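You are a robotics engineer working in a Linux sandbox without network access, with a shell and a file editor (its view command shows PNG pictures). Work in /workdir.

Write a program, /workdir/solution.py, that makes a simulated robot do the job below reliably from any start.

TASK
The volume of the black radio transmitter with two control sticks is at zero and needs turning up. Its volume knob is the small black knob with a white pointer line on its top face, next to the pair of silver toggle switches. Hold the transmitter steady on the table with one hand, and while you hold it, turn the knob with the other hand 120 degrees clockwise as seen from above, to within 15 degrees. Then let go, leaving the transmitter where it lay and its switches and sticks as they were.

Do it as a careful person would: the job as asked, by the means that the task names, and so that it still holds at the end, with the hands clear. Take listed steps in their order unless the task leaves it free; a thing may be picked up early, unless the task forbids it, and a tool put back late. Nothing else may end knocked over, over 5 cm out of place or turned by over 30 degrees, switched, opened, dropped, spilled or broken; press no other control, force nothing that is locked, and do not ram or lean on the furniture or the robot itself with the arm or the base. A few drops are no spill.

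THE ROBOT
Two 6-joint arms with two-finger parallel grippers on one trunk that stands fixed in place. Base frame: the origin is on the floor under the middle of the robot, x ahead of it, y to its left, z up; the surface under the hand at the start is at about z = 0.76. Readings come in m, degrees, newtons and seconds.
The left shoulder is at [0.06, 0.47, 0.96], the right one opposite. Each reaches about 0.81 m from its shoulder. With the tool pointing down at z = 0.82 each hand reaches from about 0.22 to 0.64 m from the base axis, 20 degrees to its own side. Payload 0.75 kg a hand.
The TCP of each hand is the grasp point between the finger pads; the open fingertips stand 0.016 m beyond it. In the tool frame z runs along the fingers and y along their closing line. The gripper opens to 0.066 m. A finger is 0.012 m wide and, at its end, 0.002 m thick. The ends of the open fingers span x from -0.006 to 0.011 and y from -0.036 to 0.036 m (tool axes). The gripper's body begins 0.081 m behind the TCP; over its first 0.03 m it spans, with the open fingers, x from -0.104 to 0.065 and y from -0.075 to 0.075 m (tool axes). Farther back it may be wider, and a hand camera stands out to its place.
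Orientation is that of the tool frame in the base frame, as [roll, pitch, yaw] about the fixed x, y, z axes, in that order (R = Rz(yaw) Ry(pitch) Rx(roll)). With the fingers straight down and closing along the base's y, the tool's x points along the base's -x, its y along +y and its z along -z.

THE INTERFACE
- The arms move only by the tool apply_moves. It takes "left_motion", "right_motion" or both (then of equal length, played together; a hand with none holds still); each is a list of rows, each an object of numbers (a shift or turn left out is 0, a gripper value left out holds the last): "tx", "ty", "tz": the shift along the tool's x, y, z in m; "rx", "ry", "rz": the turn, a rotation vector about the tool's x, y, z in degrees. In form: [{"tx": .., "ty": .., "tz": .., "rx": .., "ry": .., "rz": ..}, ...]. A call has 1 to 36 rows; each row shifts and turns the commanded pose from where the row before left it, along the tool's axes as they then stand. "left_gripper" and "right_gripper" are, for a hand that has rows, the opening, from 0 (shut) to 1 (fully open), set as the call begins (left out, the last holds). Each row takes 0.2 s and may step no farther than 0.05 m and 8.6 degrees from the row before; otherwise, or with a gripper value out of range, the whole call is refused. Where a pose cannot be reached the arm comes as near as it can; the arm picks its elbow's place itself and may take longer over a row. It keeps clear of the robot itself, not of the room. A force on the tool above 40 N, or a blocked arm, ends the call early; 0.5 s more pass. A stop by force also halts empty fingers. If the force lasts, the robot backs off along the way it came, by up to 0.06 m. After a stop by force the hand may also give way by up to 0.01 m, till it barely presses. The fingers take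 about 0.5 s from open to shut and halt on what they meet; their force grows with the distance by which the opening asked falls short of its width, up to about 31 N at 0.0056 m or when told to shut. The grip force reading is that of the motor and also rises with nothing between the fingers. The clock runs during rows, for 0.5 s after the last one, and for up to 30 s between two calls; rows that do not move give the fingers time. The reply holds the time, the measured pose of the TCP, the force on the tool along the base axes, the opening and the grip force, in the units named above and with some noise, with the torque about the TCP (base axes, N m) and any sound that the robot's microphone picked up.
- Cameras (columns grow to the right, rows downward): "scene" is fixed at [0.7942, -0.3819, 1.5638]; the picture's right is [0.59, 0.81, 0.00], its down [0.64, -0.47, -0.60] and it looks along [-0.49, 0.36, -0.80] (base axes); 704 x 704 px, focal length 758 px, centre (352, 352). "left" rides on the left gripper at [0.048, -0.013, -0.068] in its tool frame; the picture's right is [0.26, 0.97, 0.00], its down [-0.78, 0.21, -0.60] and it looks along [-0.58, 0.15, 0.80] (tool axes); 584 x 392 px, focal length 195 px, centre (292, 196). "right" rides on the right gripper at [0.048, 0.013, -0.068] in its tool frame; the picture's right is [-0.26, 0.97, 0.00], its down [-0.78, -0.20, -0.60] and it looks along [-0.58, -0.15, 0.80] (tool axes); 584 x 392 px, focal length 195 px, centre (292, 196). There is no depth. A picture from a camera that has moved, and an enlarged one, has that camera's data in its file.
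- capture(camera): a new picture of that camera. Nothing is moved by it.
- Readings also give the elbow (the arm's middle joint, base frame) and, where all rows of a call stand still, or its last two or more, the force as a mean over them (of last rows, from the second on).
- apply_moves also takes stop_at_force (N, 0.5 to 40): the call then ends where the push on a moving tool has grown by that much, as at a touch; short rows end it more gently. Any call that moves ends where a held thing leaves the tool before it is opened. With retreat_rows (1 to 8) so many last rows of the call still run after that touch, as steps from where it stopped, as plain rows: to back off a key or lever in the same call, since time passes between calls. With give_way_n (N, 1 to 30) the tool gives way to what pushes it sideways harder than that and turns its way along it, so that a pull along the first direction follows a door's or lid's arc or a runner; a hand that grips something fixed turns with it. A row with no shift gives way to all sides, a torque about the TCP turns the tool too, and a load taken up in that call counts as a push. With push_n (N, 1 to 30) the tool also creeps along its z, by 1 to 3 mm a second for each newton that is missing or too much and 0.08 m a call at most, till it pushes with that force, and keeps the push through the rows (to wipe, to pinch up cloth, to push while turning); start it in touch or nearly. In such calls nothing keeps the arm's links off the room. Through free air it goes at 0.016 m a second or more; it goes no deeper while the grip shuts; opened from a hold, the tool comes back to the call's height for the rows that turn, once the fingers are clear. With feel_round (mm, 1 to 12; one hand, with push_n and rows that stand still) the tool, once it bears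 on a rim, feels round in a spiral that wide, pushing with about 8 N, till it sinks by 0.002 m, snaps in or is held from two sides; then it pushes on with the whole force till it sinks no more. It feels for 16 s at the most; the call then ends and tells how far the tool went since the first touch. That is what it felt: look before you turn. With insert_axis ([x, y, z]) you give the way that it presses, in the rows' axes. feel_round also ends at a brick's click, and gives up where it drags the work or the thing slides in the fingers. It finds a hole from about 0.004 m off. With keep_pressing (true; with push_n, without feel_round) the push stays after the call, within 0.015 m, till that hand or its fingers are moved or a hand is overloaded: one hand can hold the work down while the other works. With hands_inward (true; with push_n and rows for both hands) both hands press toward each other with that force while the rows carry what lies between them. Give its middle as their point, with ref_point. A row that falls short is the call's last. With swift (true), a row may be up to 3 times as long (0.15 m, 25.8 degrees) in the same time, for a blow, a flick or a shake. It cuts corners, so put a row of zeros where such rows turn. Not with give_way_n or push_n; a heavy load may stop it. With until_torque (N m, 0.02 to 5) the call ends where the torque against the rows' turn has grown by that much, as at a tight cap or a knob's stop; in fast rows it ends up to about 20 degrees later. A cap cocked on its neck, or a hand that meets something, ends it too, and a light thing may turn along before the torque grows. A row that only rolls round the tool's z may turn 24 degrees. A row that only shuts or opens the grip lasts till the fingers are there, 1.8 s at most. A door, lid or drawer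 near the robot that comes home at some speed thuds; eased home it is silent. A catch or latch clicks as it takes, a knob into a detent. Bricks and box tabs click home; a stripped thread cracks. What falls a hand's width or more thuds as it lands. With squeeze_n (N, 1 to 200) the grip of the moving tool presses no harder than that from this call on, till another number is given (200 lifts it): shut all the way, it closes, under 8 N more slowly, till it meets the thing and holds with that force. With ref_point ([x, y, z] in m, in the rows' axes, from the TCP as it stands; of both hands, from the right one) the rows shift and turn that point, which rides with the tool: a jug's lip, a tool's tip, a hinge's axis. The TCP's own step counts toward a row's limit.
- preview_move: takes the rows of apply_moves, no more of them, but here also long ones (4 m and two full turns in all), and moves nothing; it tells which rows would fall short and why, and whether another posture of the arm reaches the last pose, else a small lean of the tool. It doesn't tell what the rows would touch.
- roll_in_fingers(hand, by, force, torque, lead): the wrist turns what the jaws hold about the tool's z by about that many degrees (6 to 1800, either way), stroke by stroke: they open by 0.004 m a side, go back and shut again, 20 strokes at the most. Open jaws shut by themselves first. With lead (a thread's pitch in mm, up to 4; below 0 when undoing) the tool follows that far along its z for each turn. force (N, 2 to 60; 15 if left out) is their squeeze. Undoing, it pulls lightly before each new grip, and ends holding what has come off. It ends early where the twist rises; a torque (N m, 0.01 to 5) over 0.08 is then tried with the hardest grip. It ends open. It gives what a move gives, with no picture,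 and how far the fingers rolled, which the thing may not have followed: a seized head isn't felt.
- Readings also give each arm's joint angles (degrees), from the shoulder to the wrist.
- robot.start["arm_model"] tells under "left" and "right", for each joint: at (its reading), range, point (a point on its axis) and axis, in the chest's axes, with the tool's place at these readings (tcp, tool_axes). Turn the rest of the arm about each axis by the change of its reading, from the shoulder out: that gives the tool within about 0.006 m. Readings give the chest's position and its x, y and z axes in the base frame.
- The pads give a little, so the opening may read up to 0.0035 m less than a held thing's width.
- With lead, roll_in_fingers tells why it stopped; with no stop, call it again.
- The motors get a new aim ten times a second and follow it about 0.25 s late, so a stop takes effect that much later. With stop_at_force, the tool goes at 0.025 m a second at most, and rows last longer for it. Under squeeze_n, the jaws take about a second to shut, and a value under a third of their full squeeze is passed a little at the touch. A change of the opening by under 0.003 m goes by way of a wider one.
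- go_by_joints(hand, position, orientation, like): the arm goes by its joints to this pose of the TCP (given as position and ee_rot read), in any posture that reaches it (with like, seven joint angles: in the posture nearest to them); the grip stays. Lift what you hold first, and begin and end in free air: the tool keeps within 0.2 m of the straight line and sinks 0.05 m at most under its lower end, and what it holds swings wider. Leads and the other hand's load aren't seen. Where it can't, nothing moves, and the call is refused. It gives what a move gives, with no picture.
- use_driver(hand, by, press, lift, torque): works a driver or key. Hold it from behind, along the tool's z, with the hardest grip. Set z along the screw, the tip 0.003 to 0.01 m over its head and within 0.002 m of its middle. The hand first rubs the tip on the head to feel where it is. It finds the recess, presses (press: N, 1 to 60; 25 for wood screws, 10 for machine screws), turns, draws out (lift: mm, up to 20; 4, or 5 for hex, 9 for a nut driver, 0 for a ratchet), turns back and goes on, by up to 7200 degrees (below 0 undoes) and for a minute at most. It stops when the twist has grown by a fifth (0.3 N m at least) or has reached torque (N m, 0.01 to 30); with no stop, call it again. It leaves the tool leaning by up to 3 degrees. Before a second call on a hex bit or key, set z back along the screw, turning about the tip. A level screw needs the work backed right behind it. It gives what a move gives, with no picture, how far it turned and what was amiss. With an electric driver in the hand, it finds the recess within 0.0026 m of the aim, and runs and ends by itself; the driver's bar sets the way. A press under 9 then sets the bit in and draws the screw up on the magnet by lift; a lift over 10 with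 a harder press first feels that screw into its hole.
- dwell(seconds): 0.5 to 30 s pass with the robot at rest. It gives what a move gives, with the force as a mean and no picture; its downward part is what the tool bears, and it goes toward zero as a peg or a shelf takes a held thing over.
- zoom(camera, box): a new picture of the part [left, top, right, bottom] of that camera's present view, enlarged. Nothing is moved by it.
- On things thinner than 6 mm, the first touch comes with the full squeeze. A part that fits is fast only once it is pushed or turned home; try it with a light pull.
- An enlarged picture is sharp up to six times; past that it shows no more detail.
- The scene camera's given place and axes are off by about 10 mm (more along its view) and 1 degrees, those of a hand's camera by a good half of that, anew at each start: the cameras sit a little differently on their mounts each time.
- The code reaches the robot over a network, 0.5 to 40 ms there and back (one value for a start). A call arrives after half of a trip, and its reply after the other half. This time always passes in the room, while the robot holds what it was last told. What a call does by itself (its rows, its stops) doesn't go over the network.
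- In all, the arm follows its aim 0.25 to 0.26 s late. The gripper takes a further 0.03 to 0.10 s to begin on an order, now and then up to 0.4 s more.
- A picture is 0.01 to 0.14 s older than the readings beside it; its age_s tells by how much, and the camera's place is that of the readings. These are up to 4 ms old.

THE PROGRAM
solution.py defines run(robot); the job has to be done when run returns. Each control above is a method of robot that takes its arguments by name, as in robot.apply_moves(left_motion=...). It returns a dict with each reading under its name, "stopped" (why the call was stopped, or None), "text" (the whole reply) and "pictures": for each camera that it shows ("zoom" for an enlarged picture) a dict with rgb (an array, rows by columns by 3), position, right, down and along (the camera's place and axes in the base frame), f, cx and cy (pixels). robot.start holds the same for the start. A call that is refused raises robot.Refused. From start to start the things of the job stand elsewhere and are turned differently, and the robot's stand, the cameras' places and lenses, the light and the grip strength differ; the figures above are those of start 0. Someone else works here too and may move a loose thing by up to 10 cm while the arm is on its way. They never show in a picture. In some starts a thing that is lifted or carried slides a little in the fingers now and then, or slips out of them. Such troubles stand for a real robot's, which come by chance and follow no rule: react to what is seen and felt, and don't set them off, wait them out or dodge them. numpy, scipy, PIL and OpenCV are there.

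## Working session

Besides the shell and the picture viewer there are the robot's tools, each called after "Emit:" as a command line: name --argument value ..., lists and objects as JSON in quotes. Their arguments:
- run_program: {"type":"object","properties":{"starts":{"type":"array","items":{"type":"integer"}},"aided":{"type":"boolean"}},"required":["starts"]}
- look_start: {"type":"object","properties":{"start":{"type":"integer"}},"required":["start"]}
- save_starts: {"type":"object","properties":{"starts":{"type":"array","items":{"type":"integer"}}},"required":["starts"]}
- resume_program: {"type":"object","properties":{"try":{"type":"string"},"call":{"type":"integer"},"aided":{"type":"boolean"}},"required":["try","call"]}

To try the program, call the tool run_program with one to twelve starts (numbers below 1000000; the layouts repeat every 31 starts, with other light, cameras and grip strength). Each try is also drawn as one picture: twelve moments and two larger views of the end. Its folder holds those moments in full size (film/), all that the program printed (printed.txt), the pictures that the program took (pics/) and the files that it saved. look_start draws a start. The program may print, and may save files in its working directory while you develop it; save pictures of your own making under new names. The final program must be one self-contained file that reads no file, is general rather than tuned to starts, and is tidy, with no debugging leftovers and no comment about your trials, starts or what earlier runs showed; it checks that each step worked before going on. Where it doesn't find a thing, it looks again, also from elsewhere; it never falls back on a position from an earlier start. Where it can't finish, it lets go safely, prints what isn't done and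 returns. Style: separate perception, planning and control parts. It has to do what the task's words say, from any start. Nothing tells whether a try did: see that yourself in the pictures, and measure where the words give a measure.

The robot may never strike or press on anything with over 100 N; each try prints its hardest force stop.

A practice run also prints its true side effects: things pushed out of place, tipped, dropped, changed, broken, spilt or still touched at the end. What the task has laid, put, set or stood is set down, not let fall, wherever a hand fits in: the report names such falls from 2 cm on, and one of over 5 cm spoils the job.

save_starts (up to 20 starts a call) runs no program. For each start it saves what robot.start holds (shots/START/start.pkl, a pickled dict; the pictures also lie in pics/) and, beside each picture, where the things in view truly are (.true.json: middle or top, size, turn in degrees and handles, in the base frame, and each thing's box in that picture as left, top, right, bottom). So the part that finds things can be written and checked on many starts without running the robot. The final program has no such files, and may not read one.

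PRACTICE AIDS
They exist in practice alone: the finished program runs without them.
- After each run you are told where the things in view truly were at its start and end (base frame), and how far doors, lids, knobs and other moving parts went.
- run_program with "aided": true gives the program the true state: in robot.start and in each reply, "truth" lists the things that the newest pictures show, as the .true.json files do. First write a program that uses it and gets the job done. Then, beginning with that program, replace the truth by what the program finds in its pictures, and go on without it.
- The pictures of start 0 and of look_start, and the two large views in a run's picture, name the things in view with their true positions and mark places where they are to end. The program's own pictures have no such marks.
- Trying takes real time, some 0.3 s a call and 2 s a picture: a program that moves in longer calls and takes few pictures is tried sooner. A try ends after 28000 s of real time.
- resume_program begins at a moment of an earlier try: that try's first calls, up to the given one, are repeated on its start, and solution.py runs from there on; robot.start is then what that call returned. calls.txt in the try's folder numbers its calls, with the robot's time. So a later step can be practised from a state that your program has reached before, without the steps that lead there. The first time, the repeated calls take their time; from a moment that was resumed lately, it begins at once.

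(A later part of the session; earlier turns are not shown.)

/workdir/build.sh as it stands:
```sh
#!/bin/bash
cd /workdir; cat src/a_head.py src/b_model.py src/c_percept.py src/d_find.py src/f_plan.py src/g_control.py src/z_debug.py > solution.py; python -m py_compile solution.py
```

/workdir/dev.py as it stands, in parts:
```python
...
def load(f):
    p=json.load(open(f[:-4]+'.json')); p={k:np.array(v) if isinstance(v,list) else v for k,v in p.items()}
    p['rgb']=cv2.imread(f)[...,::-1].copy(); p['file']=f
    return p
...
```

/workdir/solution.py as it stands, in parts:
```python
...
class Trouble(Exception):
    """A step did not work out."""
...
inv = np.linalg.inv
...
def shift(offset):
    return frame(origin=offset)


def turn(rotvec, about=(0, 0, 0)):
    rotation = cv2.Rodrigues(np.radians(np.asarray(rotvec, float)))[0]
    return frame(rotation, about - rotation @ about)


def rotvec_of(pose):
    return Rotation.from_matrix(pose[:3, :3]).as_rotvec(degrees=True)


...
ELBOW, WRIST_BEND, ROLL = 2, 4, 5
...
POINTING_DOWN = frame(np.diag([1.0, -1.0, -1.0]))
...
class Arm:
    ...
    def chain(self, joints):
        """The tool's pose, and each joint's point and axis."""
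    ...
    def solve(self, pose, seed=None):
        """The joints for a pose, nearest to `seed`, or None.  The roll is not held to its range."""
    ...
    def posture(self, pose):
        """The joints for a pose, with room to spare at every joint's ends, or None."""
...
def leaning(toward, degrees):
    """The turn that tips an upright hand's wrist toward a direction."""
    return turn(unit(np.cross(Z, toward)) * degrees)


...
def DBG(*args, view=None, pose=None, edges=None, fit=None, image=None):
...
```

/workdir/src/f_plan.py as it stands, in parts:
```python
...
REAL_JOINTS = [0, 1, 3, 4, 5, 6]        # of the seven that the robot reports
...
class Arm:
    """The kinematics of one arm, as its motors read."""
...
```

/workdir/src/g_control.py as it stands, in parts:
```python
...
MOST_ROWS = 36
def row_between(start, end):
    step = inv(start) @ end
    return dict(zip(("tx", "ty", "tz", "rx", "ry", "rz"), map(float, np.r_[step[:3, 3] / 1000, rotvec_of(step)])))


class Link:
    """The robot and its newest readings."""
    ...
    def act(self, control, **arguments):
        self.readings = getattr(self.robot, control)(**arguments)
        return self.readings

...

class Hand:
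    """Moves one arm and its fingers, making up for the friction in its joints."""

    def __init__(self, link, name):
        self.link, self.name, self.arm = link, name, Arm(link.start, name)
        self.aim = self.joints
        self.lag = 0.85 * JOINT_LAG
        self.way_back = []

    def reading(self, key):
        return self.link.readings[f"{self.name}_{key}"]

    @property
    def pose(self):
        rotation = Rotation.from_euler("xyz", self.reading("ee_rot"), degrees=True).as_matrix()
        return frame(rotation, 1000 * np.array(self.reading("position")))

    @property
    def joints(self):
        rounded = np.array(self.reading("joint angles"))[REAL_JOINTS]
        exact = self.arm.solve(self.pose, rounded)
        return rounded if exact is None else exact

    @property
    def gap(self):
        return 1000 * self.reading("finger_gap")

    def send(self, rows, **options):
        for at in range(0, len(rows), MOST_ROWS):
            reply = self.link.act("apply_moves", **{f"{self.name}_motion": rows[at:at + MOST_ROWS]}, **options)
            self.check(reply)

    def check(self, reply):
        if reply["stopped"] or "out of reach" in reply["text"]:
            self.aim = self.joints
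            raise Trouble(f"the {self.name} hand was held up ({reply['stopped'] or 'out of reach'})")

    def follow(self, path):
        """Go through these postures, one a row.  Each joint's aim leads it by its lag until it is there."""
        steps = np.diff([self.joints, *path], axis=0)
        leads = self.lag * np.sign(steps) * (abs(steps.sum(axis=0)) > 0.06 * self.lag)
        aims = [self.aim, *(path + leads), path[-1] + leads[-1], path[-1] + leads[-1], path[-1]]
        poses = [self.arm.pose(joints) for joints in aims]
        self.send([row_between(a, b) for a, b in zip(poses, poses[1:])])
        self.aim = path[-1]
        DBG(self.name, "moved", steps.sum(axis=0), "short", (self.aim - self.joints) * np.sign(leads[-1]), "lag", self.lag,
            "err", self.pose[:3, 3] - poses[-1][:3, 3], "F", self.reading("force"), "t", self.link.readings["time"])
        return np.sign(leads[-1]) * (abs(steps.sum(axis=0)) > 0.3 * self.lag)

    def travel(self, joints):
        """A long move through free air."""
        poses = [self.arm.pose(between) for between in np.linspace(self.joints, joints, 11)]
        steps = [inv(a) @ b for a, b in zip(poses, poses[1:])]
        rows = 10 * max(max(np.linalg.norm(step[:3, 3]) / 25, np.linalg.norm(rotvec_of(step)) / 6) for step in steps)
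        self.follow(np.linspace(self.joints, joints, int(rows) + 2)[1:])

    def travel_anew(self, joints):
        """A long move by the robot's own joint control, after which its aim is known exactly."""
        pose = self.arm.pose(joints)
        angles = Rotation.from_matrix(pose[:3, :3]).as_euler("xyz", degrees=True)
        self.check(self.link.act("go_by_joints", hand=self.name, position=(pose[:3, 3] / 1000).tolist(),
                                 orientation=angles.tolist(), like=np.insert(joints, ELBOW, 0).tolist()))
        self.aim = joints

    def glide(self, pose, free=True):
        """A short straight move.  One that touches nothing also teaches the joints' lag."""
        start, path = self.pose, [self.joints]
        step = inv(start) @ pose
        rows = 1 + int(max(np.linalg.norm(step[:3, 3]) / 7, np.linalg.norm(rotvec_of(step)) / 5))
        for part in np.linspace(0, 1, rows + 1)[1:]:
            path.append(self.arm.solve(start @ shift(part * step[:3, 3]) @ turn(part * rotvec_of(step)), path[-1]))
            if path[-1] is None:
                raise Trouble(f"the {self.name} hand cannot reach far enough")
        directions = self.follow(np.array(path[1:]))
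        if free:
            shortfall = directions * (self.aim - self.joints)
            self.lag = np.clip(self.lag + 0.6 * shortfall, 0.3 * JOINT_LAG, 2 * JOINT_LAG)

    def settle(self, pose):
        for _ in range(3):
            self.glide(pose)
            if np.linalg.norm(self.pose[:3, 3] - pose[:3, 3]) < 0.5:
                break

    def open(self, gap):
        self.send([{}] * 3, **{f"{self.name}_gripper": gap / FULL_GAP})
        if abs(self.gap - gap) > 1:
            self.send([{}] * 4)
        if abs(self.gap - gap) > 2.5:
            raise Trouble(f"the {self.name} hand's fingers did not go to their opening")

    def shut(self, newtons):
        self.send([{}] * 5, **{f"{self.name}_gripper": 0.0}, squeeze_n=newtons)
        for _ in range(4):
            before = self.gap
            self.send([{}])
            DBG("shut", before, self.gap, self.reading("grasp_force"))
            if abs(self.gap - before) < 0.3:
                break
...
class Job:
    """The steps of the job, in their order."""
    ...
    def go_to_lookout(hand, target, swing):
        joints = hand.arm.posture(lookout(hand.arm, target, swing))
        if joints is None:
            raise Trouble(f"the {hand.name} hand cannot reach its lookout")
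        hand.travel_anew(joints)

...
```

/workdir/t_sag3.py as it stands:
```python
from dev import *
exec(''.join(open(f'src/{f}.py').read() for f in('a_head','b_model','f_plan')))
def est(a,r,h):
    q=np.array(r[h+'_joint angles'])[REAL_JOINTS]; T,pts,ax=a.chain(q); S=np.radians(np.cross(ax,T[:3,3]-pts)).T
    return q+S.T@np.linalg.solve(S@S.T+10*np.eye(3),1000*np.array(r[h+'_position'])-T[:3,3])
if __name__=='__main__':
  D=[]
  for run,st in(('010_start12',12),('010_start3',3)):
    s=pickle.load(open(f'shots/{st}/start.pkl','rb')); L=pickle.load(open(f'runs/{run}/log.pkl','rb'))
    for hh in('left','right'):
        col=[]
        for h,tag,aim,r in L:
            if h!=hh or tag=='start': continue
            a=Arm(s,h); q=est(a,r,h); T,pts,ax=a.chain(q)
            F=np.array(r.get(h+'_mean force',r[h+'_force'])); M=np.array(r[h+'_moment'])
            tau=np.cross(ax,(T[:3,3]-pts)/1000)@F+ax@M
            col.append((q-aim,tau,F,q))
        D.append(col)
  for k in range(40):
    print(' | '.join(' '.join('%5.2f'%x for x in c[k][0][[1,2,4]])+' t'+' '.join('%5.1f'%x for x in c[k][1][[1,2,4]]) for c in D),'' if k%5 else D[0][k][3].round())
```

```bash
cd /workdir && cat runs/009_start12/debug.txt | cut -c1-260; ls runs/009_start12
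```

```text
1 fingers 102 108 0.17
2 fingers 101 108 0.15
3 fit 396 504 0.6
4 fit 191 504 0.24
5 fit 128 504 0.38
6 fit 315 331 0.23
7 left face [440.26  15.84 815.39] 100.3 change [ 3.26 23.84  3.89] droop [ 3.68 -2.72  0.  ] tool [230.46  27.57 203.6 ]
8 fit 121 504 0.4
9 fit 38 504 0.66
10 fit 262 487 0.54
11 fit 34 362 0.68
12 fit 342 365 0.26
13 right face [411.99  14.96 806.02] 104.7 change [-4.01 19.96 -5.48] droop [3.03 1.97 0.  ] tool [-239.04  102.43  213.47]
14 PLAN right lean 0.0 -17 hold [ 88.36 -62.93 -25.  ] 0.0 29.0
15 left moved [ 15.44  42.73 -52.39 -23.71  17.7    9.36] short [ 0.12 -1.19 -0.21  0.1  -0.4  -0.03] lag [0.14 0.85 0.38 0.09 0.21 0.38] err [ -0.42   1.45 -10.2 ] F [4.5, -2.9, 3.4] t 36.7
16 left moved [  0.12   3.19  11.5   -0.1  -16.08  -0.04] short [-0.09 -1.44  0.2  -0.04  0.2  -0.13] lag [0.14 0.85 0.38 0.09 0.21 0.38] err [ -2.72   1.35 -12.6 ] F [7.6, -7.2, 1.8] t 38.6
17 fit 120 147 0.4
18 left face [437.73  17.58 814.51] 101.6 change [-2.54  1.74 -0.87] droop [ 2.67 -2.9   0.  ] tool [ 88.96 -50.68   8.24]
19 left moved [-2.4   1.1  -2.32  4.11  0.44 -2.03] short [ 0.01 -1.18  0.47 -0.15  0.05 -0.15] lag [0.14 0.85 0.38 0.09 0.21 0.38] err [ -4.36   2.74 -13.51] F [-1.5, 1.6, 0.6] t 41.1
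20 fit 83 88 1.92
21 left face [430.69  13.91 823.26] 100.0 change [-7.04 -3.67  8.75] droop [ 3.01 -2.96  0.  ] tool [ 95.57 -64.35 -12.28]
22 left moved [ 0.57  0.77  1.07  0.26 -3.62 -1.23] short [ 0.02 -0.83 -0.52  0.19  0.05  0.13] lag [0.15 0.3  0.66 0.03 0.24 0.29] err [ -3.71   4.04 -10.46] F [-7.3, 6.9, 1.9] t 43.2
23 left moved [ 0.02 -0.83 -0.52  0.19 -0.05 -0.13] short [ 0.04  0.9  -0.25  0.12  0.01 -0.07] lag [0.16 0.3  0.35 0.14 0.28 0.37] err [-0.51  1.44 -7.46] F [1.6, 0.2, 1.1] t 44.7
24 left moved [ 0.04 -0.9   0.25  0.12 -0.01  0.07] short [-0.04  0.87 -0.15 -0.15 -0.    0.01] lag [0.16 0.84 0.2  0.2  0.28 0.33] err [-3.11  1.44 -8.96] F [-7.4, 5.1, 1.4] t 46.3
25 shut 28.9 28.9 18.2
26 left moved [ 0.    0.47  0.11  0.02 -0.57 -0.05] short [0.   0.01 0.31 0.06 0.41 0.04] lag [0.16 1.36 0.14 0.11 0.28 0.33] err [1.  0.7 1.6] F [-8.4, 6.4, 10.3] t 51.3
27 held? [1.  0.7 1.6] 27.599999999999998 [-8.0, 6.6, 9.8]
28 left moved [ 0.    0.47  0.09  0.02 -0.56 -0.05] short [ 0.    0.25  0.06  0.04 -0.04 -0.09] lag [0.16 1.36 0.14 0.11 0.28 0.33] err [1.8 0.2 2.7] F [12.9, -9.9, 13.2] t 54.7
29 held? [1.8 0.2 2.6] 26.599999999999998 [11.9, -9.3, 13.2]
30 left moved [-0.    0.48  0.08  0.02 -0.56 -0.05] short [ 0.    0.04  0.01  0.13 -0.16  0.46] lag [0.16 1.36 0.14 0.11 0.28 0.33] err [2.  1.2 0.4] F [-1.8, 1.8, 6.5] t 57.6
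31 held? [1.9 1.2 0.4] 23.7 [-1.4, 2.9, 6.8]
32 left moved [ 0.    0.49  0.06  0.02 -0.55 -0.05] short [ 0.    0.64 -0.26 -0.    0.15  0.1 ] lag [0.16 1.36 0.14 0.11 0.28 0.33] err [0.2 0.1 4.9] F [13.1, -10.4, 15.1] t 60.4
33 held? [0.2 0.1 4.9] 23.7 [11.0, -9.4, 15.1]
34 right moved [ 30.32  36.86 -40.7  -23.84  11.7   82.16] short [-0.05 -1.24  0.05 -0.05 -0.34 -0.12] lag [0.14 0.85 0.38 0.09 0.21 0.38] err [ -1.42  -1.59 -11.5 ] F [-12.6, -18.0, -5.4] t 66.6
35 fit 278 299 0.1
36 right face [431.72  18.6  811.06] 105.1 change [19.73  3.64  5.04] droop [2.88 2.37 0.  ] tool [-42.92  88.61 109.68]
37 right moved [  0.25   4.6    5.13  -3.72 -10.31  12.45] short [-0.04 -1.11 -0.25  0.18  0.17  0.02] lag [0.14 0.85 0.38 0.09 0.21 0.38] err [ -3.09  -2.85 -11.36] F [0.5, 0.1, 0.4] t 70.8
38 right moved [-0.04 -1.11 -0.25 -0.18 -0.17  0.02] short [ 0.02  1.11  0.23 -0.09  0.03 -0.  ] lag [0.12 0.3  0.23 0.19 0.32 0.39] err [ -1.89  -2.95 -11.26] F [5.9, 8.3, 1.0] t 72.3
39 right moved [-0.02 -1.11 -0.23  0.09 -0.03 -0.04] short [ 0.04  1.03  0.37 -0.02 -0.2   0.03] lag [0.13 0.97 0.37 0.14 0.33 0.39] err [ -2.19  -2.45 -11.26] F [2.5, 4.5, -0.5] t 73.9
40 fit 132 139 0.24
41 right face [430.23  18.93 811.73] 105.6 change [-1.49  0.33  0.67] droop [2.97 2.06 0.  ] tool [-48.44  79.54  29.45]
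42 pointer [0.94 4.06 0.07 2.22 1.4 ]
43 POINTER 90.8418646322292 0.0
44 line up [ -3.22   2.71 -11.85] [ 0.48 -0.93  0.41]
45 right moved [-0.05 -1.05 -0.49  0.21  0.57 -0.65] short [ 0.01  1.01  0.03  0.06  0.02 -0.26] lag [0.13 1.59 0.59 0.13 0.33 0.39] err [-1.08 -1.72 -9.33] F [7.1, 9.2, 3.1] t 75.6
46 right moved [-0.01 -1.01 -0.03  0.06  0.02  0.26] short [ 0.    0.8  -0.   -0.02 -0.13 -0.2 ] lag [0.14 2.   0.61 0.16 0.35 0.24] err [-1.28 -1.72 -7.43] F [2.5, 4.5, 3.5] t 77.1
47 right moved [-0.   -0.8  -0.03 -0.02 -0.13 -0.2 ] short [ 0.    0.67 -0.    0.03 -0.23 -0.1 ] lag [0.14 2.   0.61 0.15 0.35 0.14] err [-1.18 -1.52 -7.53] F [1.5, 3.8, 1.7] t 78.7
48 fit 141 149 0.24
49 right face [430.25  18.67 811.63] 105.6 change [ 0.03 -0.26 -0.1 ] droop [2.99 2.05 0.  ] tool [-47.84  79.36  33.58]
50 pointer [0.97 4.13 0.07 2.23 1.49]
51 POINTER 90.66988113925144 0.17198349297775906
52 line up [-2.52  2.51 -7.71] [ 0.51 -0.58 -0.25]
53 right moved [-0.   -0.69 -0.23 -0.05  0.22  0.14] short [-0.    0.65  0.06  0.01 -0.09 -0.31] lag [0.14 2.   0.61 0.15 0.21 0.14] err [-1.56 -1.21 -6.23] F [-1.8, -5.4, 1.7] t 80.4
54 right moved [-0.06 -0.65 -0.06 -0.01 -0.09 -0.31] short [ 0.07  0.62  0.01  0.02 -0.07 -0.08] lag [0.14 2.   0.65 0.15 0.15 0.14] err [-1.16 -0.41 -5.73] F [3.2, 3.4, 2.7] t 81.7
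55 right moved [-0.07 -0.62 -0.01 -0.02  0.07  0.08] short [-0.08  0.62 -0.   -0.03  0.15 -0.09] lag [0.18 2.   0.65 0.15 0.11 0.14] err [-0.26 -1.81 -6.53] F [5.8, 8.0, 4.8] t 83.1
56 fit 147 155 0.23
57 right face [429.99  18.84 811.5 ] 105.6 change [-0.27  0.17 -0.13] droop [2.97 2.11 0.  ] tool [-48.3   78.48  34.59]
58 pointer [0.98 4.16 0.09 2.27 1.53]
59 POINTER 89.85831759558188 0.9835470366473231
60 line up [-2.99  1.62 -6.71] [ 0.49 -0.61  0.08]
61 right moved [ 0.13 -0.65 -0.1   0.    0.04 -0.01] short [ 0.05  0.66  1.18 -0.    0.96 -0.27] lag [0.14 2.   0.65 0.15 0.19 0.14] err [ -2.27  -3.4  -11.8 ] F [7.3, 11.0, 2.3] t 84.6
62 right moved [ 0.05 -0.66 -1.18 -0.09  0.96  0.27] short [-0.04  0.62  0.68 -0.01  0.25  0.1 ] lag [0.16 2.   0.65 0.15 0.19 0.14] err [-2.47 -3.   -9.  ] F [1.3, -0.4, 1.3] t 86.1
63 right moved [-0.04 -0.62 -0.68  0.01  0.25  0.1 ] short [ 0.02  0.57  0.47 -0.    0.41 -0.06] lag [0.16 2.   0.9  0.15 0.34 0.19] err [-1.47 -1.5  -7.5 ] F [2.4, 3.3, 3.6] t 87.7
64 fit 141 150 0.24
65 right face [430.1   18.82 811.73] 105.5 change [ 0.11 -0.02  0.23] droop [2.92 2.06 0.  ] tool [-47.72  79.51  33.36]
66 pointer [0.98 4.13 0.05 2.22 1.53]
67 POINTER 91.01516303897945 -0.17329840675024855
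68 line up [-2.39  2.63 -7.94] [ 0.42 -0.53 -0.05]
69 right moved [-0.05 -0.58 -0.5   0.02  0.44 -0.07] short [-0.01  0.57  0.2  -0.11 -0.04 -0.04] lag [0.16 2.   0.9  0.15 0.5  0.16] err [-1.53 -1.72 -6.23] F [1.3, 3.5, 4.1] t 89.5
70 right moved [ 0.01 -0.57 -0.2  -0.11 -0.04  0.04] short [ 0.    0.55  0.06 -0.05 -0.12  0.  ] lag [0.16 2.   0.9  0.15 0.47 0.14] err [-0.33 -0.92 -5.33] F [5.0, 7.5, 4.1] t 90.8
71 right moved [ 0.01 -0.55 -0.06  0.05  0.12  0.  ] short [-0.07  0.55  0.09 -0.16 -0.09  0.  ] lag [0.16 2.   0.9  0.12 0.47 0.14] err [-2.03 -0.82 -5.53] F [6.6, 9.3, 3.2] t 92.1
72 fit 143 152 0.23
73 right face [430.24  19.07 811.79] 105.6 change [0.14 0.25 0.06] droop [3.06 2.12 0.  ] tool [-46.78  80.25  35.77]
74 pointer [0.97 4.12 0.06 2.21 1.52]
75 POINTER 90.57567767040129 0.2661869618279127
76 line up [-1.41  3.41 -5.53] [ 0.62 -0.45 -0.11]
77 right moved [0. 0. 0. 0. 0. 0.] short [-0. -0.  0.  0. -0. -0.] lag [0.16 2.   0.9  0.03 0.47 0.14] err [-0.7 -0.5 -3.3] F [-4.2, -7.1, 2.3] t 93.7
78 right moved [ 0.14 -1.32 -1.95  0.06  3.27 -0.07] short [-0.02  0.89 -0.03 -0.06 -0.13 -0.16] lag [0.16 2.   0.9  0.03 0.47 0.14] err [-1.36 -1.27 -7.94] F [7.2, 10.8, 4.1] t 96.7
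79 right moved [ -0.61  -6.25  -3.34   3.37   6.21 -11.9 ] short [-0.13  1.22 -0.79 -0.08 -0.63 -0.18] lag [0.16 2.   0.9  0.03 0.47 0.14] err [ 0.98 -0.19 -7.  ] F [4.0, 4.9, 3.1] t 98.5
80 right moved [-30.17 -39.2   41.2   23.87 -12.38 -81.87] short [ 0.07 -0.05 -0.81  0.39 -0.16  0.19] lag [0.16 2.   0.9  0.03 0.47 0.14] err [-2.4 -2.  -4.8] F [-12.9, -7.1, -5.8] t 101.8
81 left moved [0. 0. 0. 0. 0. 0.] short [-0.  0. -0. -0.  0. -0.] lag [0.16 1.36 0.14 0.11 0.28 0.33] err [-0.  0. -0.] F [12.4, -9.6, 9.0] t 103.2
82 left moved [-0.28 -3.09 -1.07 -0.13  4.17  0.09] short [ 0.05  1.71  0.44  0.02  0.02 -0.19] lag [0.16 1.36 0.14 0.11 0.28 0.33] err [ -5.71   3.88 -18.4 ] F [-9.3, 8.1, -2.8] t 108.1
83 left moved [  2.34  -8.97 -10.62  -4.6   17.28   2.65] short [-0.09  1.56  0.16  0.05 -0.21  0.06] lag [0.16 1.36 0.14 0.11 0.28 0.33] err [ -2.32   0.65 -15.6 ] F [-13.4, 11.2, -4.6] t 110.5
84 left moved [-15.62 -45.56  51.85  23.8  -17.85  -9.42] short [-0.02  0.53 -0.23  0.27  0.02 -0.07] lag [0.16 1.36 0.14 0.11 0.28 0.33] err [-0.   1.  -5.2] F [0.4, -0.3, -0.2] t 113.4
calls.txt
d001_fingers.jpg
d002_fingers.jpg
d003_fit.jpg
d004_fit.jpg
d005_fit.jpg
d006_fit.jpg
d008_fit.jpg
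d009_fit.jpg
d010_fit.jpg
d011_fit.jpg
d012_fit.jpg
d017_fit.jpg
d020_fit.jpg
d035_fit.jpg
d040_fit.jpg
d042_pointer.jpg
d048_fit.jpg
d050_pointer.jpg
d056_fit.jpg
d058_pointer.jpg
d064_fit.jpg
d066_pointer.jpg
d072_fit.jpg
d074_pointer.jpg
debug.txt
film
film.png
pics
printed.txt
solution.py
```

```bash
cd /workdir && cat > t_sag4.py <<'EOF'
from t_sag3 import *
np.set_printoptions(precision=2,suppress=True,linewidth=200)
for blk in range(8):
  for run,st in(('010_start12',12),('010_start3',3)):
    s=pickle.load(open(f'shots/{st}/start.pkl','rb')); L=pickle.load(open(f'runs/{run}/log.pkl','rb'))
    for hh in('left','right'):
        a=Arm(s,hh)
        h,tag,aim,r=[e for e in L if e[0]==hh and e[1]=='moved'][blk]
        q=est(a,r,h); q0=np.array(r[h+'_joint angles'])[REAL_JOINTS]
        print(blk,hh[0],q-aim, 'cart',1000*np.array(r[h+'_position'])-a.pose(aim)[:3,3],'fk-res',1000*np.array(r[h+'_position'])-a.pose(q0)[:3,3], r[h+'_force'],r[h+'_moment'])
  print(aim)
print(r['text'])
EOF
python t_sag4.py; tail -5 runs/010_start12/calls.txt
```

```text
0 l [-0.15  0.04  0.02  0.25  0.19 -0.25] cart [-0.5  0.7 -0.4] fk-res [ 0.04  0.51 -0.51] [1.9, -0.5, 5.9] [0.14, 0.31, 0.03]
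0 r [-0.25 -0.14  0.03  0.26  0.04 -0.37] cart [ 0.41 -0.8   0.8 ] fk-res [ 0.29 -0.07  0.1 ] [2.8, 1.2, 7.3] [-0.18, 0.35, 0.0]
0 l [-0.14 -0.25  0.18 -0.03  0.08 -0.16] cart [-0.29  1.5   0.9 ] fk-res [0.22 0.08 0.33] [3.9, -1.0, 6.9] [0.15, 0.33, -0.02]
0 r [-0.21  0.05  0.21  0.47  0.11 -0.34] cart [-1.5 -1.  -1.2] fk-res [-0.17 -0.33  0.3 ] [2.3, 0.4, 6.1] [-0.16, 0.4, -0.01]
[ 34.49  12.51 105.31   0.02  62.22  34.44]
1 l [-0.15  0.65  0.3   0.1   0.3   0.41] cart [-1.2  3.  -8. ] fk-res [-0.03  0.5  -0.49] [-20.2, 22.0, -3.2] [-0.23, -0.28, 0.02]
1 r [ 0.01 -0.06  1.47 -0.07 -0.62  0.29] cart [-2.2 -2.5 -7.1] fk-res [-0.59  0.33 -0.18] [-23.7, -24.7, -5.0] [0.23, -0.27, -0.05]
1 l [-0.22  0.87  0.18 -0.07  0.07  0.  ] cart [ 0.4  3.  -9.5] fk-res [-0.2  -0.27  0.31] [-22.7, 24.3, -3.8] [-0.29, -0.16, 0.03]
1 r [-0.02  0.83  0.06 -0.08  0.24  0.31] cart [-1.1  -1.79 -8.5 ] fk-res [-0.15  0.05  0.35] [-4.0, -4.5, 1.4] [0.01, 0.16, -0.02]
[ 46.43  49.24  42.84  -0.01  87.98 -13.61]
2 l [ 0.14  0.57  0.04 -0.1   0.31  0.21] cart [-2.2  0.9 -5.8] fk-res [ 0.08  0.51 -0.22] [5.1, -3.9, 5.6] [0.23, 0.27, 0.03]
2 r [ 0.1   0.11  0.18 -0.07 -0.04  0.19] cart [-1.   0.1 -2. ] fk-res [-0.29  0.56 -0.27] [5.9, 5.2, 6.3] [-0.29, 0.27, -0.05]
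2 l [-0.06  0.82 -0.1  -0.09  0.1   0.  ] cart [-0.1  1.5 -7.5] fk-res [0.21 0.13 0.38] [8.1, -7.8, 6.0] [0.3, 0.17, 0.0]
2 r [ 0.13  1.08 -1.3  -0.2   0.86  0.21] cart [ 0.   0.8 -3.9] fk-res [ 0.31 -0.39  0.28] [3.1, 2.4, 5.2] [-0.24, 0.3, -0.02]
[ 46.43  49.69  45.8   -0.01  84.55 -13.61]
3 l [0.06 1.49 0.2  0.03 0.12 0.21] cart [ -2.6   1.7 -15.8] fk-res [-0.23  0.42 -0.92] [-13.0, 13.9, -5.0] [-0.23, -0.22, 0.02]
3 r [ 0.04  1.53  0.95  0.03 -0.19  0.39] cart [ -3.7  -3.2 -19.9] fk-res [-0.05 -0.2   0.11] [-3.3, -2.2, -3.0] [0.11, -0.22, 0.01]
3 l [-0.06  1.69  0.78  0.03 -0.23 -0.1 ] cart [ -2.5   3.4 -20.7] fk-res [0.21 0.06 0.07] [9.9, -10.4, 0.4] [0.22, 0.31, 0.02]
3 r [ 0.07  2.16 -0.15  0.04  0.27  0.3 ] cart [ -2.69  -1.69 -20.5 ] fk-res [-0.14 -0.11  0.11] [-6.0, -5.8, -3.5] [0.23, -0.1, -0.06]
[ 46.44  49.22  42.86  -0.04  87.95 -43.6 ]
4 l [ 0.08  2.96  0.06  0.05  0.31 -0.17] cart [ -4.4   3.1 -31.9] fk-res [-0.22  0.11 -0.12] [15.9, -16.5, -2.2] [0.19, 0.09, 0.01]
4 r [ 0.12  2.91  0.22 -0.06  0.12  0.02] cart [ -4.3  -3.  -32.2] fk-res [ 0.47 -0.26  0.2 ] [24.2, 26.0, -0.7] [-0.29, 0.24, 0.03]
4 l [ 0.    2.97 -0.09  0.07  0.23 -0.37] cart [ -3.2   2.9 -31.1] fk-res [-0.22 -0.5   0.47] [19.9, -20.6, -1.3] [0.31, 0.18, 0.0]
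4 r [ 0.04  2.94 -0.04  0.14  0.49 -0.26] cart [ -4.4  -3.3 -31.2] fk-res [ 0.3  -0.45  0.09] [14.2, 13.9, -2.5] [-0.33, 0.24, 0.04]
[46.31 46.35 49.55  0.04 69.12 66.26]
5 l [-0.16  2.88  0.22  0.12  0.19 -0.08] cart [ -1.7   5.5 -34.8] fk-res [-0.43  0.16 -0.18] [14.8, -21.2, -3.1] [0.36, 0.16, -0.01]
5 r [-0.09  2.92  0.2   0.32  0.13 -0.38] cart [ -2.5  -4.5 -35.1] fk-res [-0.06  0.14 -0.43] [15.4, 23.8, -3.7] [-0.38, 0.17, 0.0]
5 l [-0.02  2.86 -0.11 -0.06  0.47  0.1 ] cart [ -2.2   4.1 -33. ] fk-res [0.24 0.19 0.05] [13.4, -18.3, -4.0] [0.23, 0.2, 0.05]
5 r [-0.05  2.82  0.19 -0.07  0.18 -0.17] cart [ -2.2  -4.6 -34. ] fk-res [-0.15  0.34  0.11] [14.1, 20.7, -3.6] [-0.38, 0.17, 0.02]
[ 56.78  41.48  66.39   0.07  32.1  126.67]
6 l [-0.11  2.89  0.93  0.02 -0.24  0.12] cart [ -2.4   5.9 -39.2] fk-res [ 0.42 -0.04  0.23] [0.9, 0.2, -7.8] [-0.29, -0.13, 0.01]
6 r [ 0.01  2.63  1.4  -0.17 -0.35 -0.09] cart [ -4.   -6.6 -39.3] fk-res [-0.05 -0.01 -0.62] [7.8, 10.7, -5.9] [-0.31, 0.28, 0.0]
6 l [ 0.08  2.83  1.15 -0.36 -0.44  0.29] cart [ -3.8   5.4 -39.6] fk-res [ 0.33 -0.11  0.72] [-2.5, 4.7, -9.2] [-0.29, -0.09, -0.01]
6 r [ 0.01  2.82  0.82  0.23 -0.27 -0.18] cart [ -3.6  -4.5 -37.5] fk-res [ 0.01 -0.35 -0.2 ] [-0.6, -0.8, -8.3] [0.27, -0.28, -0.02]
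[ 56.77  40.18  64.81   0.07  34.99 126.68]
7 l [-0.01  2.68 -0.22  0.07  0.04 -0.07] cart [ -1.8    1.59 -21.7 ] fk-res [-0.53  0.29 -0.54] [13.3, -14.8, -3.9] [-0.18, -0.29, 0.02]
7 r [ 0.04  2.52  0.04 -0.04 -0.42  0.21] cart [ -1.49  -1.3  -21.7 ] fk-res [-0.13 -0.46 -0.29] [15.8, 16.8, -4.6] [0.21, -0.36, -0.03]
7 l [-0.06  2.59 -0.15  0.16 -0.21 -0.28] cart [ -1.2   1.2 -21.3] fk-res [0.21 0.12 0.3 ] [14.3, -16.5, -3.1] [-0.19, -0.27, 0.01]
7 r [ 0.13  2.6   0.11  0.18 -0.49  0.23] cart [ -2.7  -0.3 -22.6] fk-res [-0.25  0.35  0.51] [13.9, 13.9, -3.3] [0.35, -0.24, -0.11]
[45.81 30.05 77.38  0.03 72.6  45.77]
time: 534.3
left_position: [0.4016, 0.2394, 1.0236]
left_ee_rot: [-155.8, -0.9, -180.0]
left_force: [-0.1, -0.5, 0.4]
left_mean force: [-0.27, 0.04, 0.09]
left_moment: [0.0, 0.02, -0.02]
left_finger_gap: 0.0658
left_grasp_force: 0.1
left_joint angles: [23.3, 3.8, 0.0, 95.7, 23.6, 72.7, 17.9]
left_elbow: [0.1324, 0.4383, 1.2544]
right_position: [0.3973, -0.1203, 0.8774]
right_ee_rot: [-178.5, -1.6, 179.8]
right_force: [13.9, 13.9, -3.3]
right_mean force: [12.83, 14.26, -3.35]
right_moment: [0.35, -0.24, -0.11]
right_finger_gap: 0.0659
right_grasp_force: 0.0
right_joint angles: [45.9, 32.7, 0.0, 77.5, 0.2, 72.1, 46.0]
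right_elbow: [0.2077, -0.3189, 1.1806]
right joints allow a turn about the tool's z of: [130.0, -220.0]
chest position: [0.0, 0.0001, 0.9598]
chest axes: [[1.0, 0.0, 0.0], [0.0, 1.0, 0.0], [0.0, 0.0, 1.0]]
80 534.3 s dwell
81 537.8 s dwell
82 544.3 s dwell
83 564.9 s dwell
84 567.8 s apply_moves
```

```bash
cd /workdir && python - <<'EOF'
import re
s=open('src/g_control.py').read()
a=s.index('class Hand:'); b=s.index('    def open(self, gap):')
new='''class Hand:
    """Moves one arm and its fingers, making up for the sag and the friction in its joints."""

    def __init__(self, link, name):
        self.link, self.name, self.arm = link, name, Arm(link.start, name)
        self.aim = self.joints
        self.sag, self.friction = JOINT_SAG.copy(), JOINT_FRICTION.copy()
        self.way_back = []

    def reading(self, key):
        return self.link.readings[f"{self.name}_{key}"]

    @property
    def joints(self):
        """The joint angles, with their rounding undone by the tool's position."""
        rounded = np.array(self.reading("joint angles"))[REAL_JOINTS]
        tool, points, axes = self.arm.chain(rounded)
        slopes = np.radians(np.cross(axes, tool[:3, 3] - points))
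        error = 1000 * np.array(self.reading("position")) - tool[:3, 3]
        return rounded + slopes @ np.linalg.solve(slopes.T @ slopes + 10 * np.eye(3), error)

    @property
    def pose(self):
        return self.arm.pose(self.joints)

    @property
    def gap(self):
        return 1000 * self.reading("finger_gap")

    def send(self, rows, **options):
        for at in range(0, len(rows), MOST_ROWS):
            reply = self.link.act("apply_moves", **{f"{self.name}_motion": rows[at:at + MOST_ROWS]}, **options)
            self.check(reply)

    def check(self, reply):
        if reply["stopped"] or "out of reach" in reply["text"]:
            self.aim = self.joints
            raise Trouble(f"the {self.name} hand was held up ({reply['stopped'] or 'out of reach'})")

    def command(self, aims):
        poses = [self.arm.pose(joints) for joints in (self.aim, *aims)]
        self.send([row_between(a, b) for a, b in zip(poses, poses[1:])])
        self.aim = aims[-1]

    def follow(self, path, free=True):
        """Go through these postures, one a row.  Each joint's aim leads it by its friction until it is there."""
        start = self.joints
        moving = abs(path[-1] - start) > JOINT_GRAIN
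        directions = np.sign(np.diff([start, *path], axis=0)) * moving
        leads = directions * self.friction - self.sag
        self.command([start + leads[0], *(path + leads), *[path[-1] + leads[-1]] * 2, path[-1] - self.sag])
        miss = (self.joints - path[-1]) * moving
        DBG(self.name, "moved", path[-1] - start, "miss", miss, "sag", self.sag, "fr", self.friction,
            "err", self.pose[:3, 3] - self.arm.pose(path[-1])[:3, 3], "F", self.reading("force"), "t", self.link.readings["time"])
        if free:
            self.sag = self.sag + LEARNING * miss / 2
            self.friction = np.clip(self.friction - LEARNING * directions[-1] * miss / 2, 0.2 * JOINT_FRICTION, 2 * JOINT_FRICTION)

    def travel(self, joints):
        """A long move through free air."""
        poses = [self.arm.pose(between) for between in np.linspace(self.joints, joints, 11)]
        steps = [inv(a) @ b for a, b in zip(poses, poses[1:])]
        rows = 10 * max(max(np.linalg.norm(step[:3, 3]) / 25, np.linalg.norm(rotvec_of(step)) / 6) for step in steps)
        self.follow(np.linspace(self.joints, joints, int(rows) + 2)[1:])

    def travel_anew(self, joints):
        """A long move by the robot's own joint control, after which its aim is known exactly."""
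        pose = self.arm.pose(joints)
        angles = Rotation.from_matrix(pose[:3, :3]).as_euler("xyz", degrees=True)
        self.check(self.link.act("go_by_joints", hand=self.name, position=(pose[:3, 3] / 1000).tolist(),
                                 orientation=angles.tolist(), like=np.insert(joints, ELBOW, 0).tolist()))
        self.aim = joints

    def glide(self, pose, free=True):
        """A short straight move."""
        start, path = self.pose, [self.joints]
        step = inv(start) @ pose
        rows = 1 + int(max(np.linalg.norm(step[:3, 3]) / 7, np.linalg.norm(rotvec_of(step)) / 5))
        for part in np.linspace(0, 1, rows + 1)[1:]:
            path.append(self.arm.solve(start @ shift(part * step[:3, 3]) @ turn(part * rotvec_of(step)), path[-1]))
            if path[-1] is None:
                raise Trouble(f"the {self.name} hand cannot reach far enough")
        self.follow(np.array(path[1:]), free)

    def settle(self, pose):
        for _ in range(3):
            self.glide(pose)
            if np.linalg.norm(self.pose[:3, 3] - pose[:3, 3]) < 0.5:
                break

'''
s=s[:a]+new+s[b:]
s=re.sub(r'JOINT_LAG = .*\n','''JOINT_SAG = np.array([0.0, 1.5, 0.45, 0.0, 0.0, 0.0])             # a joint's rest lies this far past its aim,
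JOINT_FRICTION = np.array([0.1, 1.2, 0.45, 0.12, 0.25, 0.25])     # give or take this much
JOINT_GRAIN = np.array([0.03, 0.03, 0.05, 0.12, 0.12, 0.3])       # less than this is not worth a move
LEARNING = 0.6
''',s)
open('src/g_control.py','w').write(s)
EOF
cat > exp3.py <<'EOF'


def run(robot):
    import pickle
    link = Link(robot); log = []
    hands = {n: Hand(link, n) for n in ("left", "right")}
    target = np.array([450, 0, 811.5]); rng = np.random.default_rng(1)
    for h in hands.values():
        Job.go_to_lookout(h, target, 0)
    for h in hands.values():
        s = np.sign(h.arm.shoulder[1])
        def note(tag, goal): log.append((h.name, tag, h.aim, goal, dict(link.readings, pictures=None)))
        home = h.aim
        for p, yaw, lean in (((450, 60, 930), 120, 0), ((400, 180, 930), 180, 0)):
            p = np.array(p) * (1, s, 1)
            P = shift(p) @ leaning(h.arm.shoulder - p, lean) @ turn(Z * yaw * s) @ POINTING_DOWN
            j = h.arm.posture(P)
            h.travel(j); note("far", P)
            for k in range(8):
                h.send([{}]); note("zero", P)
            for k in range(6):
                G = shift(rng.uniform(-4, 4, 3)) @ P
                for i in range(4):
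                    h.glide(G); note(f"it{i}", G)
        h.travel(home)
    pickle.dump(log, open("log.pkl", "wb"))
EOF
./build.sh; cat exp3.py >> solution.py
```

```text
(no output)
```

Emit:
run_program --starts '[12]'

```text
start 12: the program crashed; ended at 109 s after 79 calls; force stops 1, the hardest at 40 N; side effects: none; picture: runs/011_start12/film.png
truly, at the start (base frame, m): radio transmitter middle [0.436, 0.013, 0.786], turned 99.0 degrees; transmitter volume knob middle [0.367, -0.043, 0.815], turned to 0.0 degrees (shut 0.0, open 240.0); pitch stick middle [0.401, 0.068, 0.83], turned to 0.0 degrees (shut 0.0, open 25.0); transmitter backlight switch middle [0.357, 0.059, 0.82], turned to -22.0 degrees (shut -22.0, open 22.0); roll gimbal middle [0.401, 0.068, 0.811], turned to -0.0 degrees (shut 0.0, open 25.0); transmitter power button middle [0.456, 0.036, 0.816], slid to -0.0 (shut 0.0, open 0.001); transmitter mode switch middle [0.379, -0.062, 0.82], turned to -22.0 degrees (shut -22.0, open 22.0); transmitter arm switch middle [0.362, -0.058, 0.82], turned to -22.0 degrees (shut -22.0, open 22.0); transmitter bind button middle [0.458, 0.022, 0.816], slid to -0.0 (shut 0.0, open 0.001); throttle stick middle [0.43, -0.047, 0.828], turned to -25.0 degrees (shut -25.0, open 25.0); transmitter beeper button middle [0.461, 0.008, 0.816], slid to -0.0 (shut 0.0, open 0.001); transmitter calibrate button middle [0.463, -0.005, 0.816], slid to -0.0 (shut 0.0, open 0.001); yaw gimbal middle [0.421, -0.048, 0.811], turned to 0.0 degrees (shut 0.0, open 25.0)
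truly, at the end (base frame, m): radio transmitter middle [0.436, 0.013, 0.786], turned 99.0 degrees; transmitter volume knob middle [0.367, -0.043, 0.815], turned to 0.0 degrees (shut 0.0, open 240.0); throttle stick middle [0.43, -0.047, 0.828], turned to -25.0 degrees (shut -25.0, open 25.0); yaw gimbal middle [0.421, -0.048, 0.811], turned to 0.0 degrees (shut 0.0, open 25.0); transmitter calibrate button middle [0.463, -0.005, 0.816], slid to -0.0 (shut 0.0, open 0.001); transmitter mode switch middle [0.379, -0.062, 0.82], turned to -22.0 degrees (shut -22.0, open 22.0); transmitter beeper button middle [0.461, 0.008, 0.816], slid to -0.0 (shut 0.0, open 0.001); transmitter arm switch middle [0.362, -0.058, 0.82], turned to -22.0 degrees (shut -22.0, open 22.0); transmitter bind button middle [0.458, 0.022, 0.816], slid to -0.0 (shut 0.0, open 0.001); transmitter power button middle [0.456, 0.036, 0.816], slid to -0.0 (shut 0.0, open 0.001); pitch stick middle [0.401, 0.068, 0.83], turned to 0.0 degrees (shut 0.0, open 25.0); roll gimbal middle [0.401, 0.068, 0.811], turned to -0.0 degrees (shut 0.0, open 25.0); transmitter backlight switch middle [0.357, 0.059, 0.82], turned to -22.0 degrees (shut -22.0, open 22.0); front right motor middle [0.787, 0.327, 0.97], turned to -0.0 degrees (shut 0.0, open 360.0)
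truly, parts that move: transmitter volume knob turns from 0 (shut) to 240 (open) degrees: 0 at the start, 0 to 0 on the way, 0 at the end; pitch stick turns from 0 (shut) to 25 (open) degrees: 0 at the start, 0 to 0 on the way, 0 at the end; transmitter backlight switch turns from -22 (shut) to 22 (open) degrees: -22 at the start, -22 to -22 on the way, -22 at the end; roll gimbal turns from 0 (shut) to 25 (open) degrees: -0 at the start, -0 to -0 on the way, -0 at the end; transmitter power button slides from 0 (shut) to 1 (open) mm: -0 at the start, -0 to -0 on the way, -0 at the end; transmitter mode switch turns from -22 (shut) to 22 (open) degrees: -22 at the start, -22 to -22 on the way, -22 at the end; transmitter arm switch turns from -22 (shut) to 22 (open) degrees: -22 at the start, -22 to -22 on the way, -22 at the end; transmitter bind button slides from 0 (shut) to 1 (open) mm: -0 at the start, -0 to -0 on the way, -0 at the end
Traceback (most recent call last):
  File "solution.py", line 1125, in run
    h.glide(G); note(f"it{i}", G)
    ~~~~~~~^^^
  File "solution.py", line 814, in glide
    self.follow(np.array(path[1:]), free)
    ~~~~~~~~~~~^^^^^^^^^^^^^^^^^^^^^^^^^^
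  File "solution.py", line 782, in follow
    self.command([start + leads[0], *(path + leads), *[path[-1] + leads[-1]] * 2, path[-1] - self.sag])
    ~~~~~~~~~~~~^^^^^^^^^^^^^^^^^^^^^^^^^^^^^^^^^^^^^^^^^^^^^^^^^^^^^^^^^^^^^^^^^^^^^^^^^^^^^^^^^^^^^^^
  File "solution.py", line 773, in command
    self.send([row_between(a, b) for a, b in zip(poses, poses[1:])])
    ~~~~~~~~~^^^^^^^^^^^^^^^^^^^^^^^^^^^^^^^^^^^^^^^^^^^^^^^^^^^^^^^
  File "solution.py", line 764, in send
    self.check(reply)
    ~~~~~~~~~~^^^^^^^
  File "solution.py", line 769, in check
    raise Trouble(f"the {self.name} hand was held up ({reply['stopped'] or 'out of reach'})")
<run_path>.Trouble: the right hand was held up (stopped in row 4 (right hand): the force on the tool passed its limit at 40 N (the readings are from after the stop); the commanded pose is now the measured one)
```

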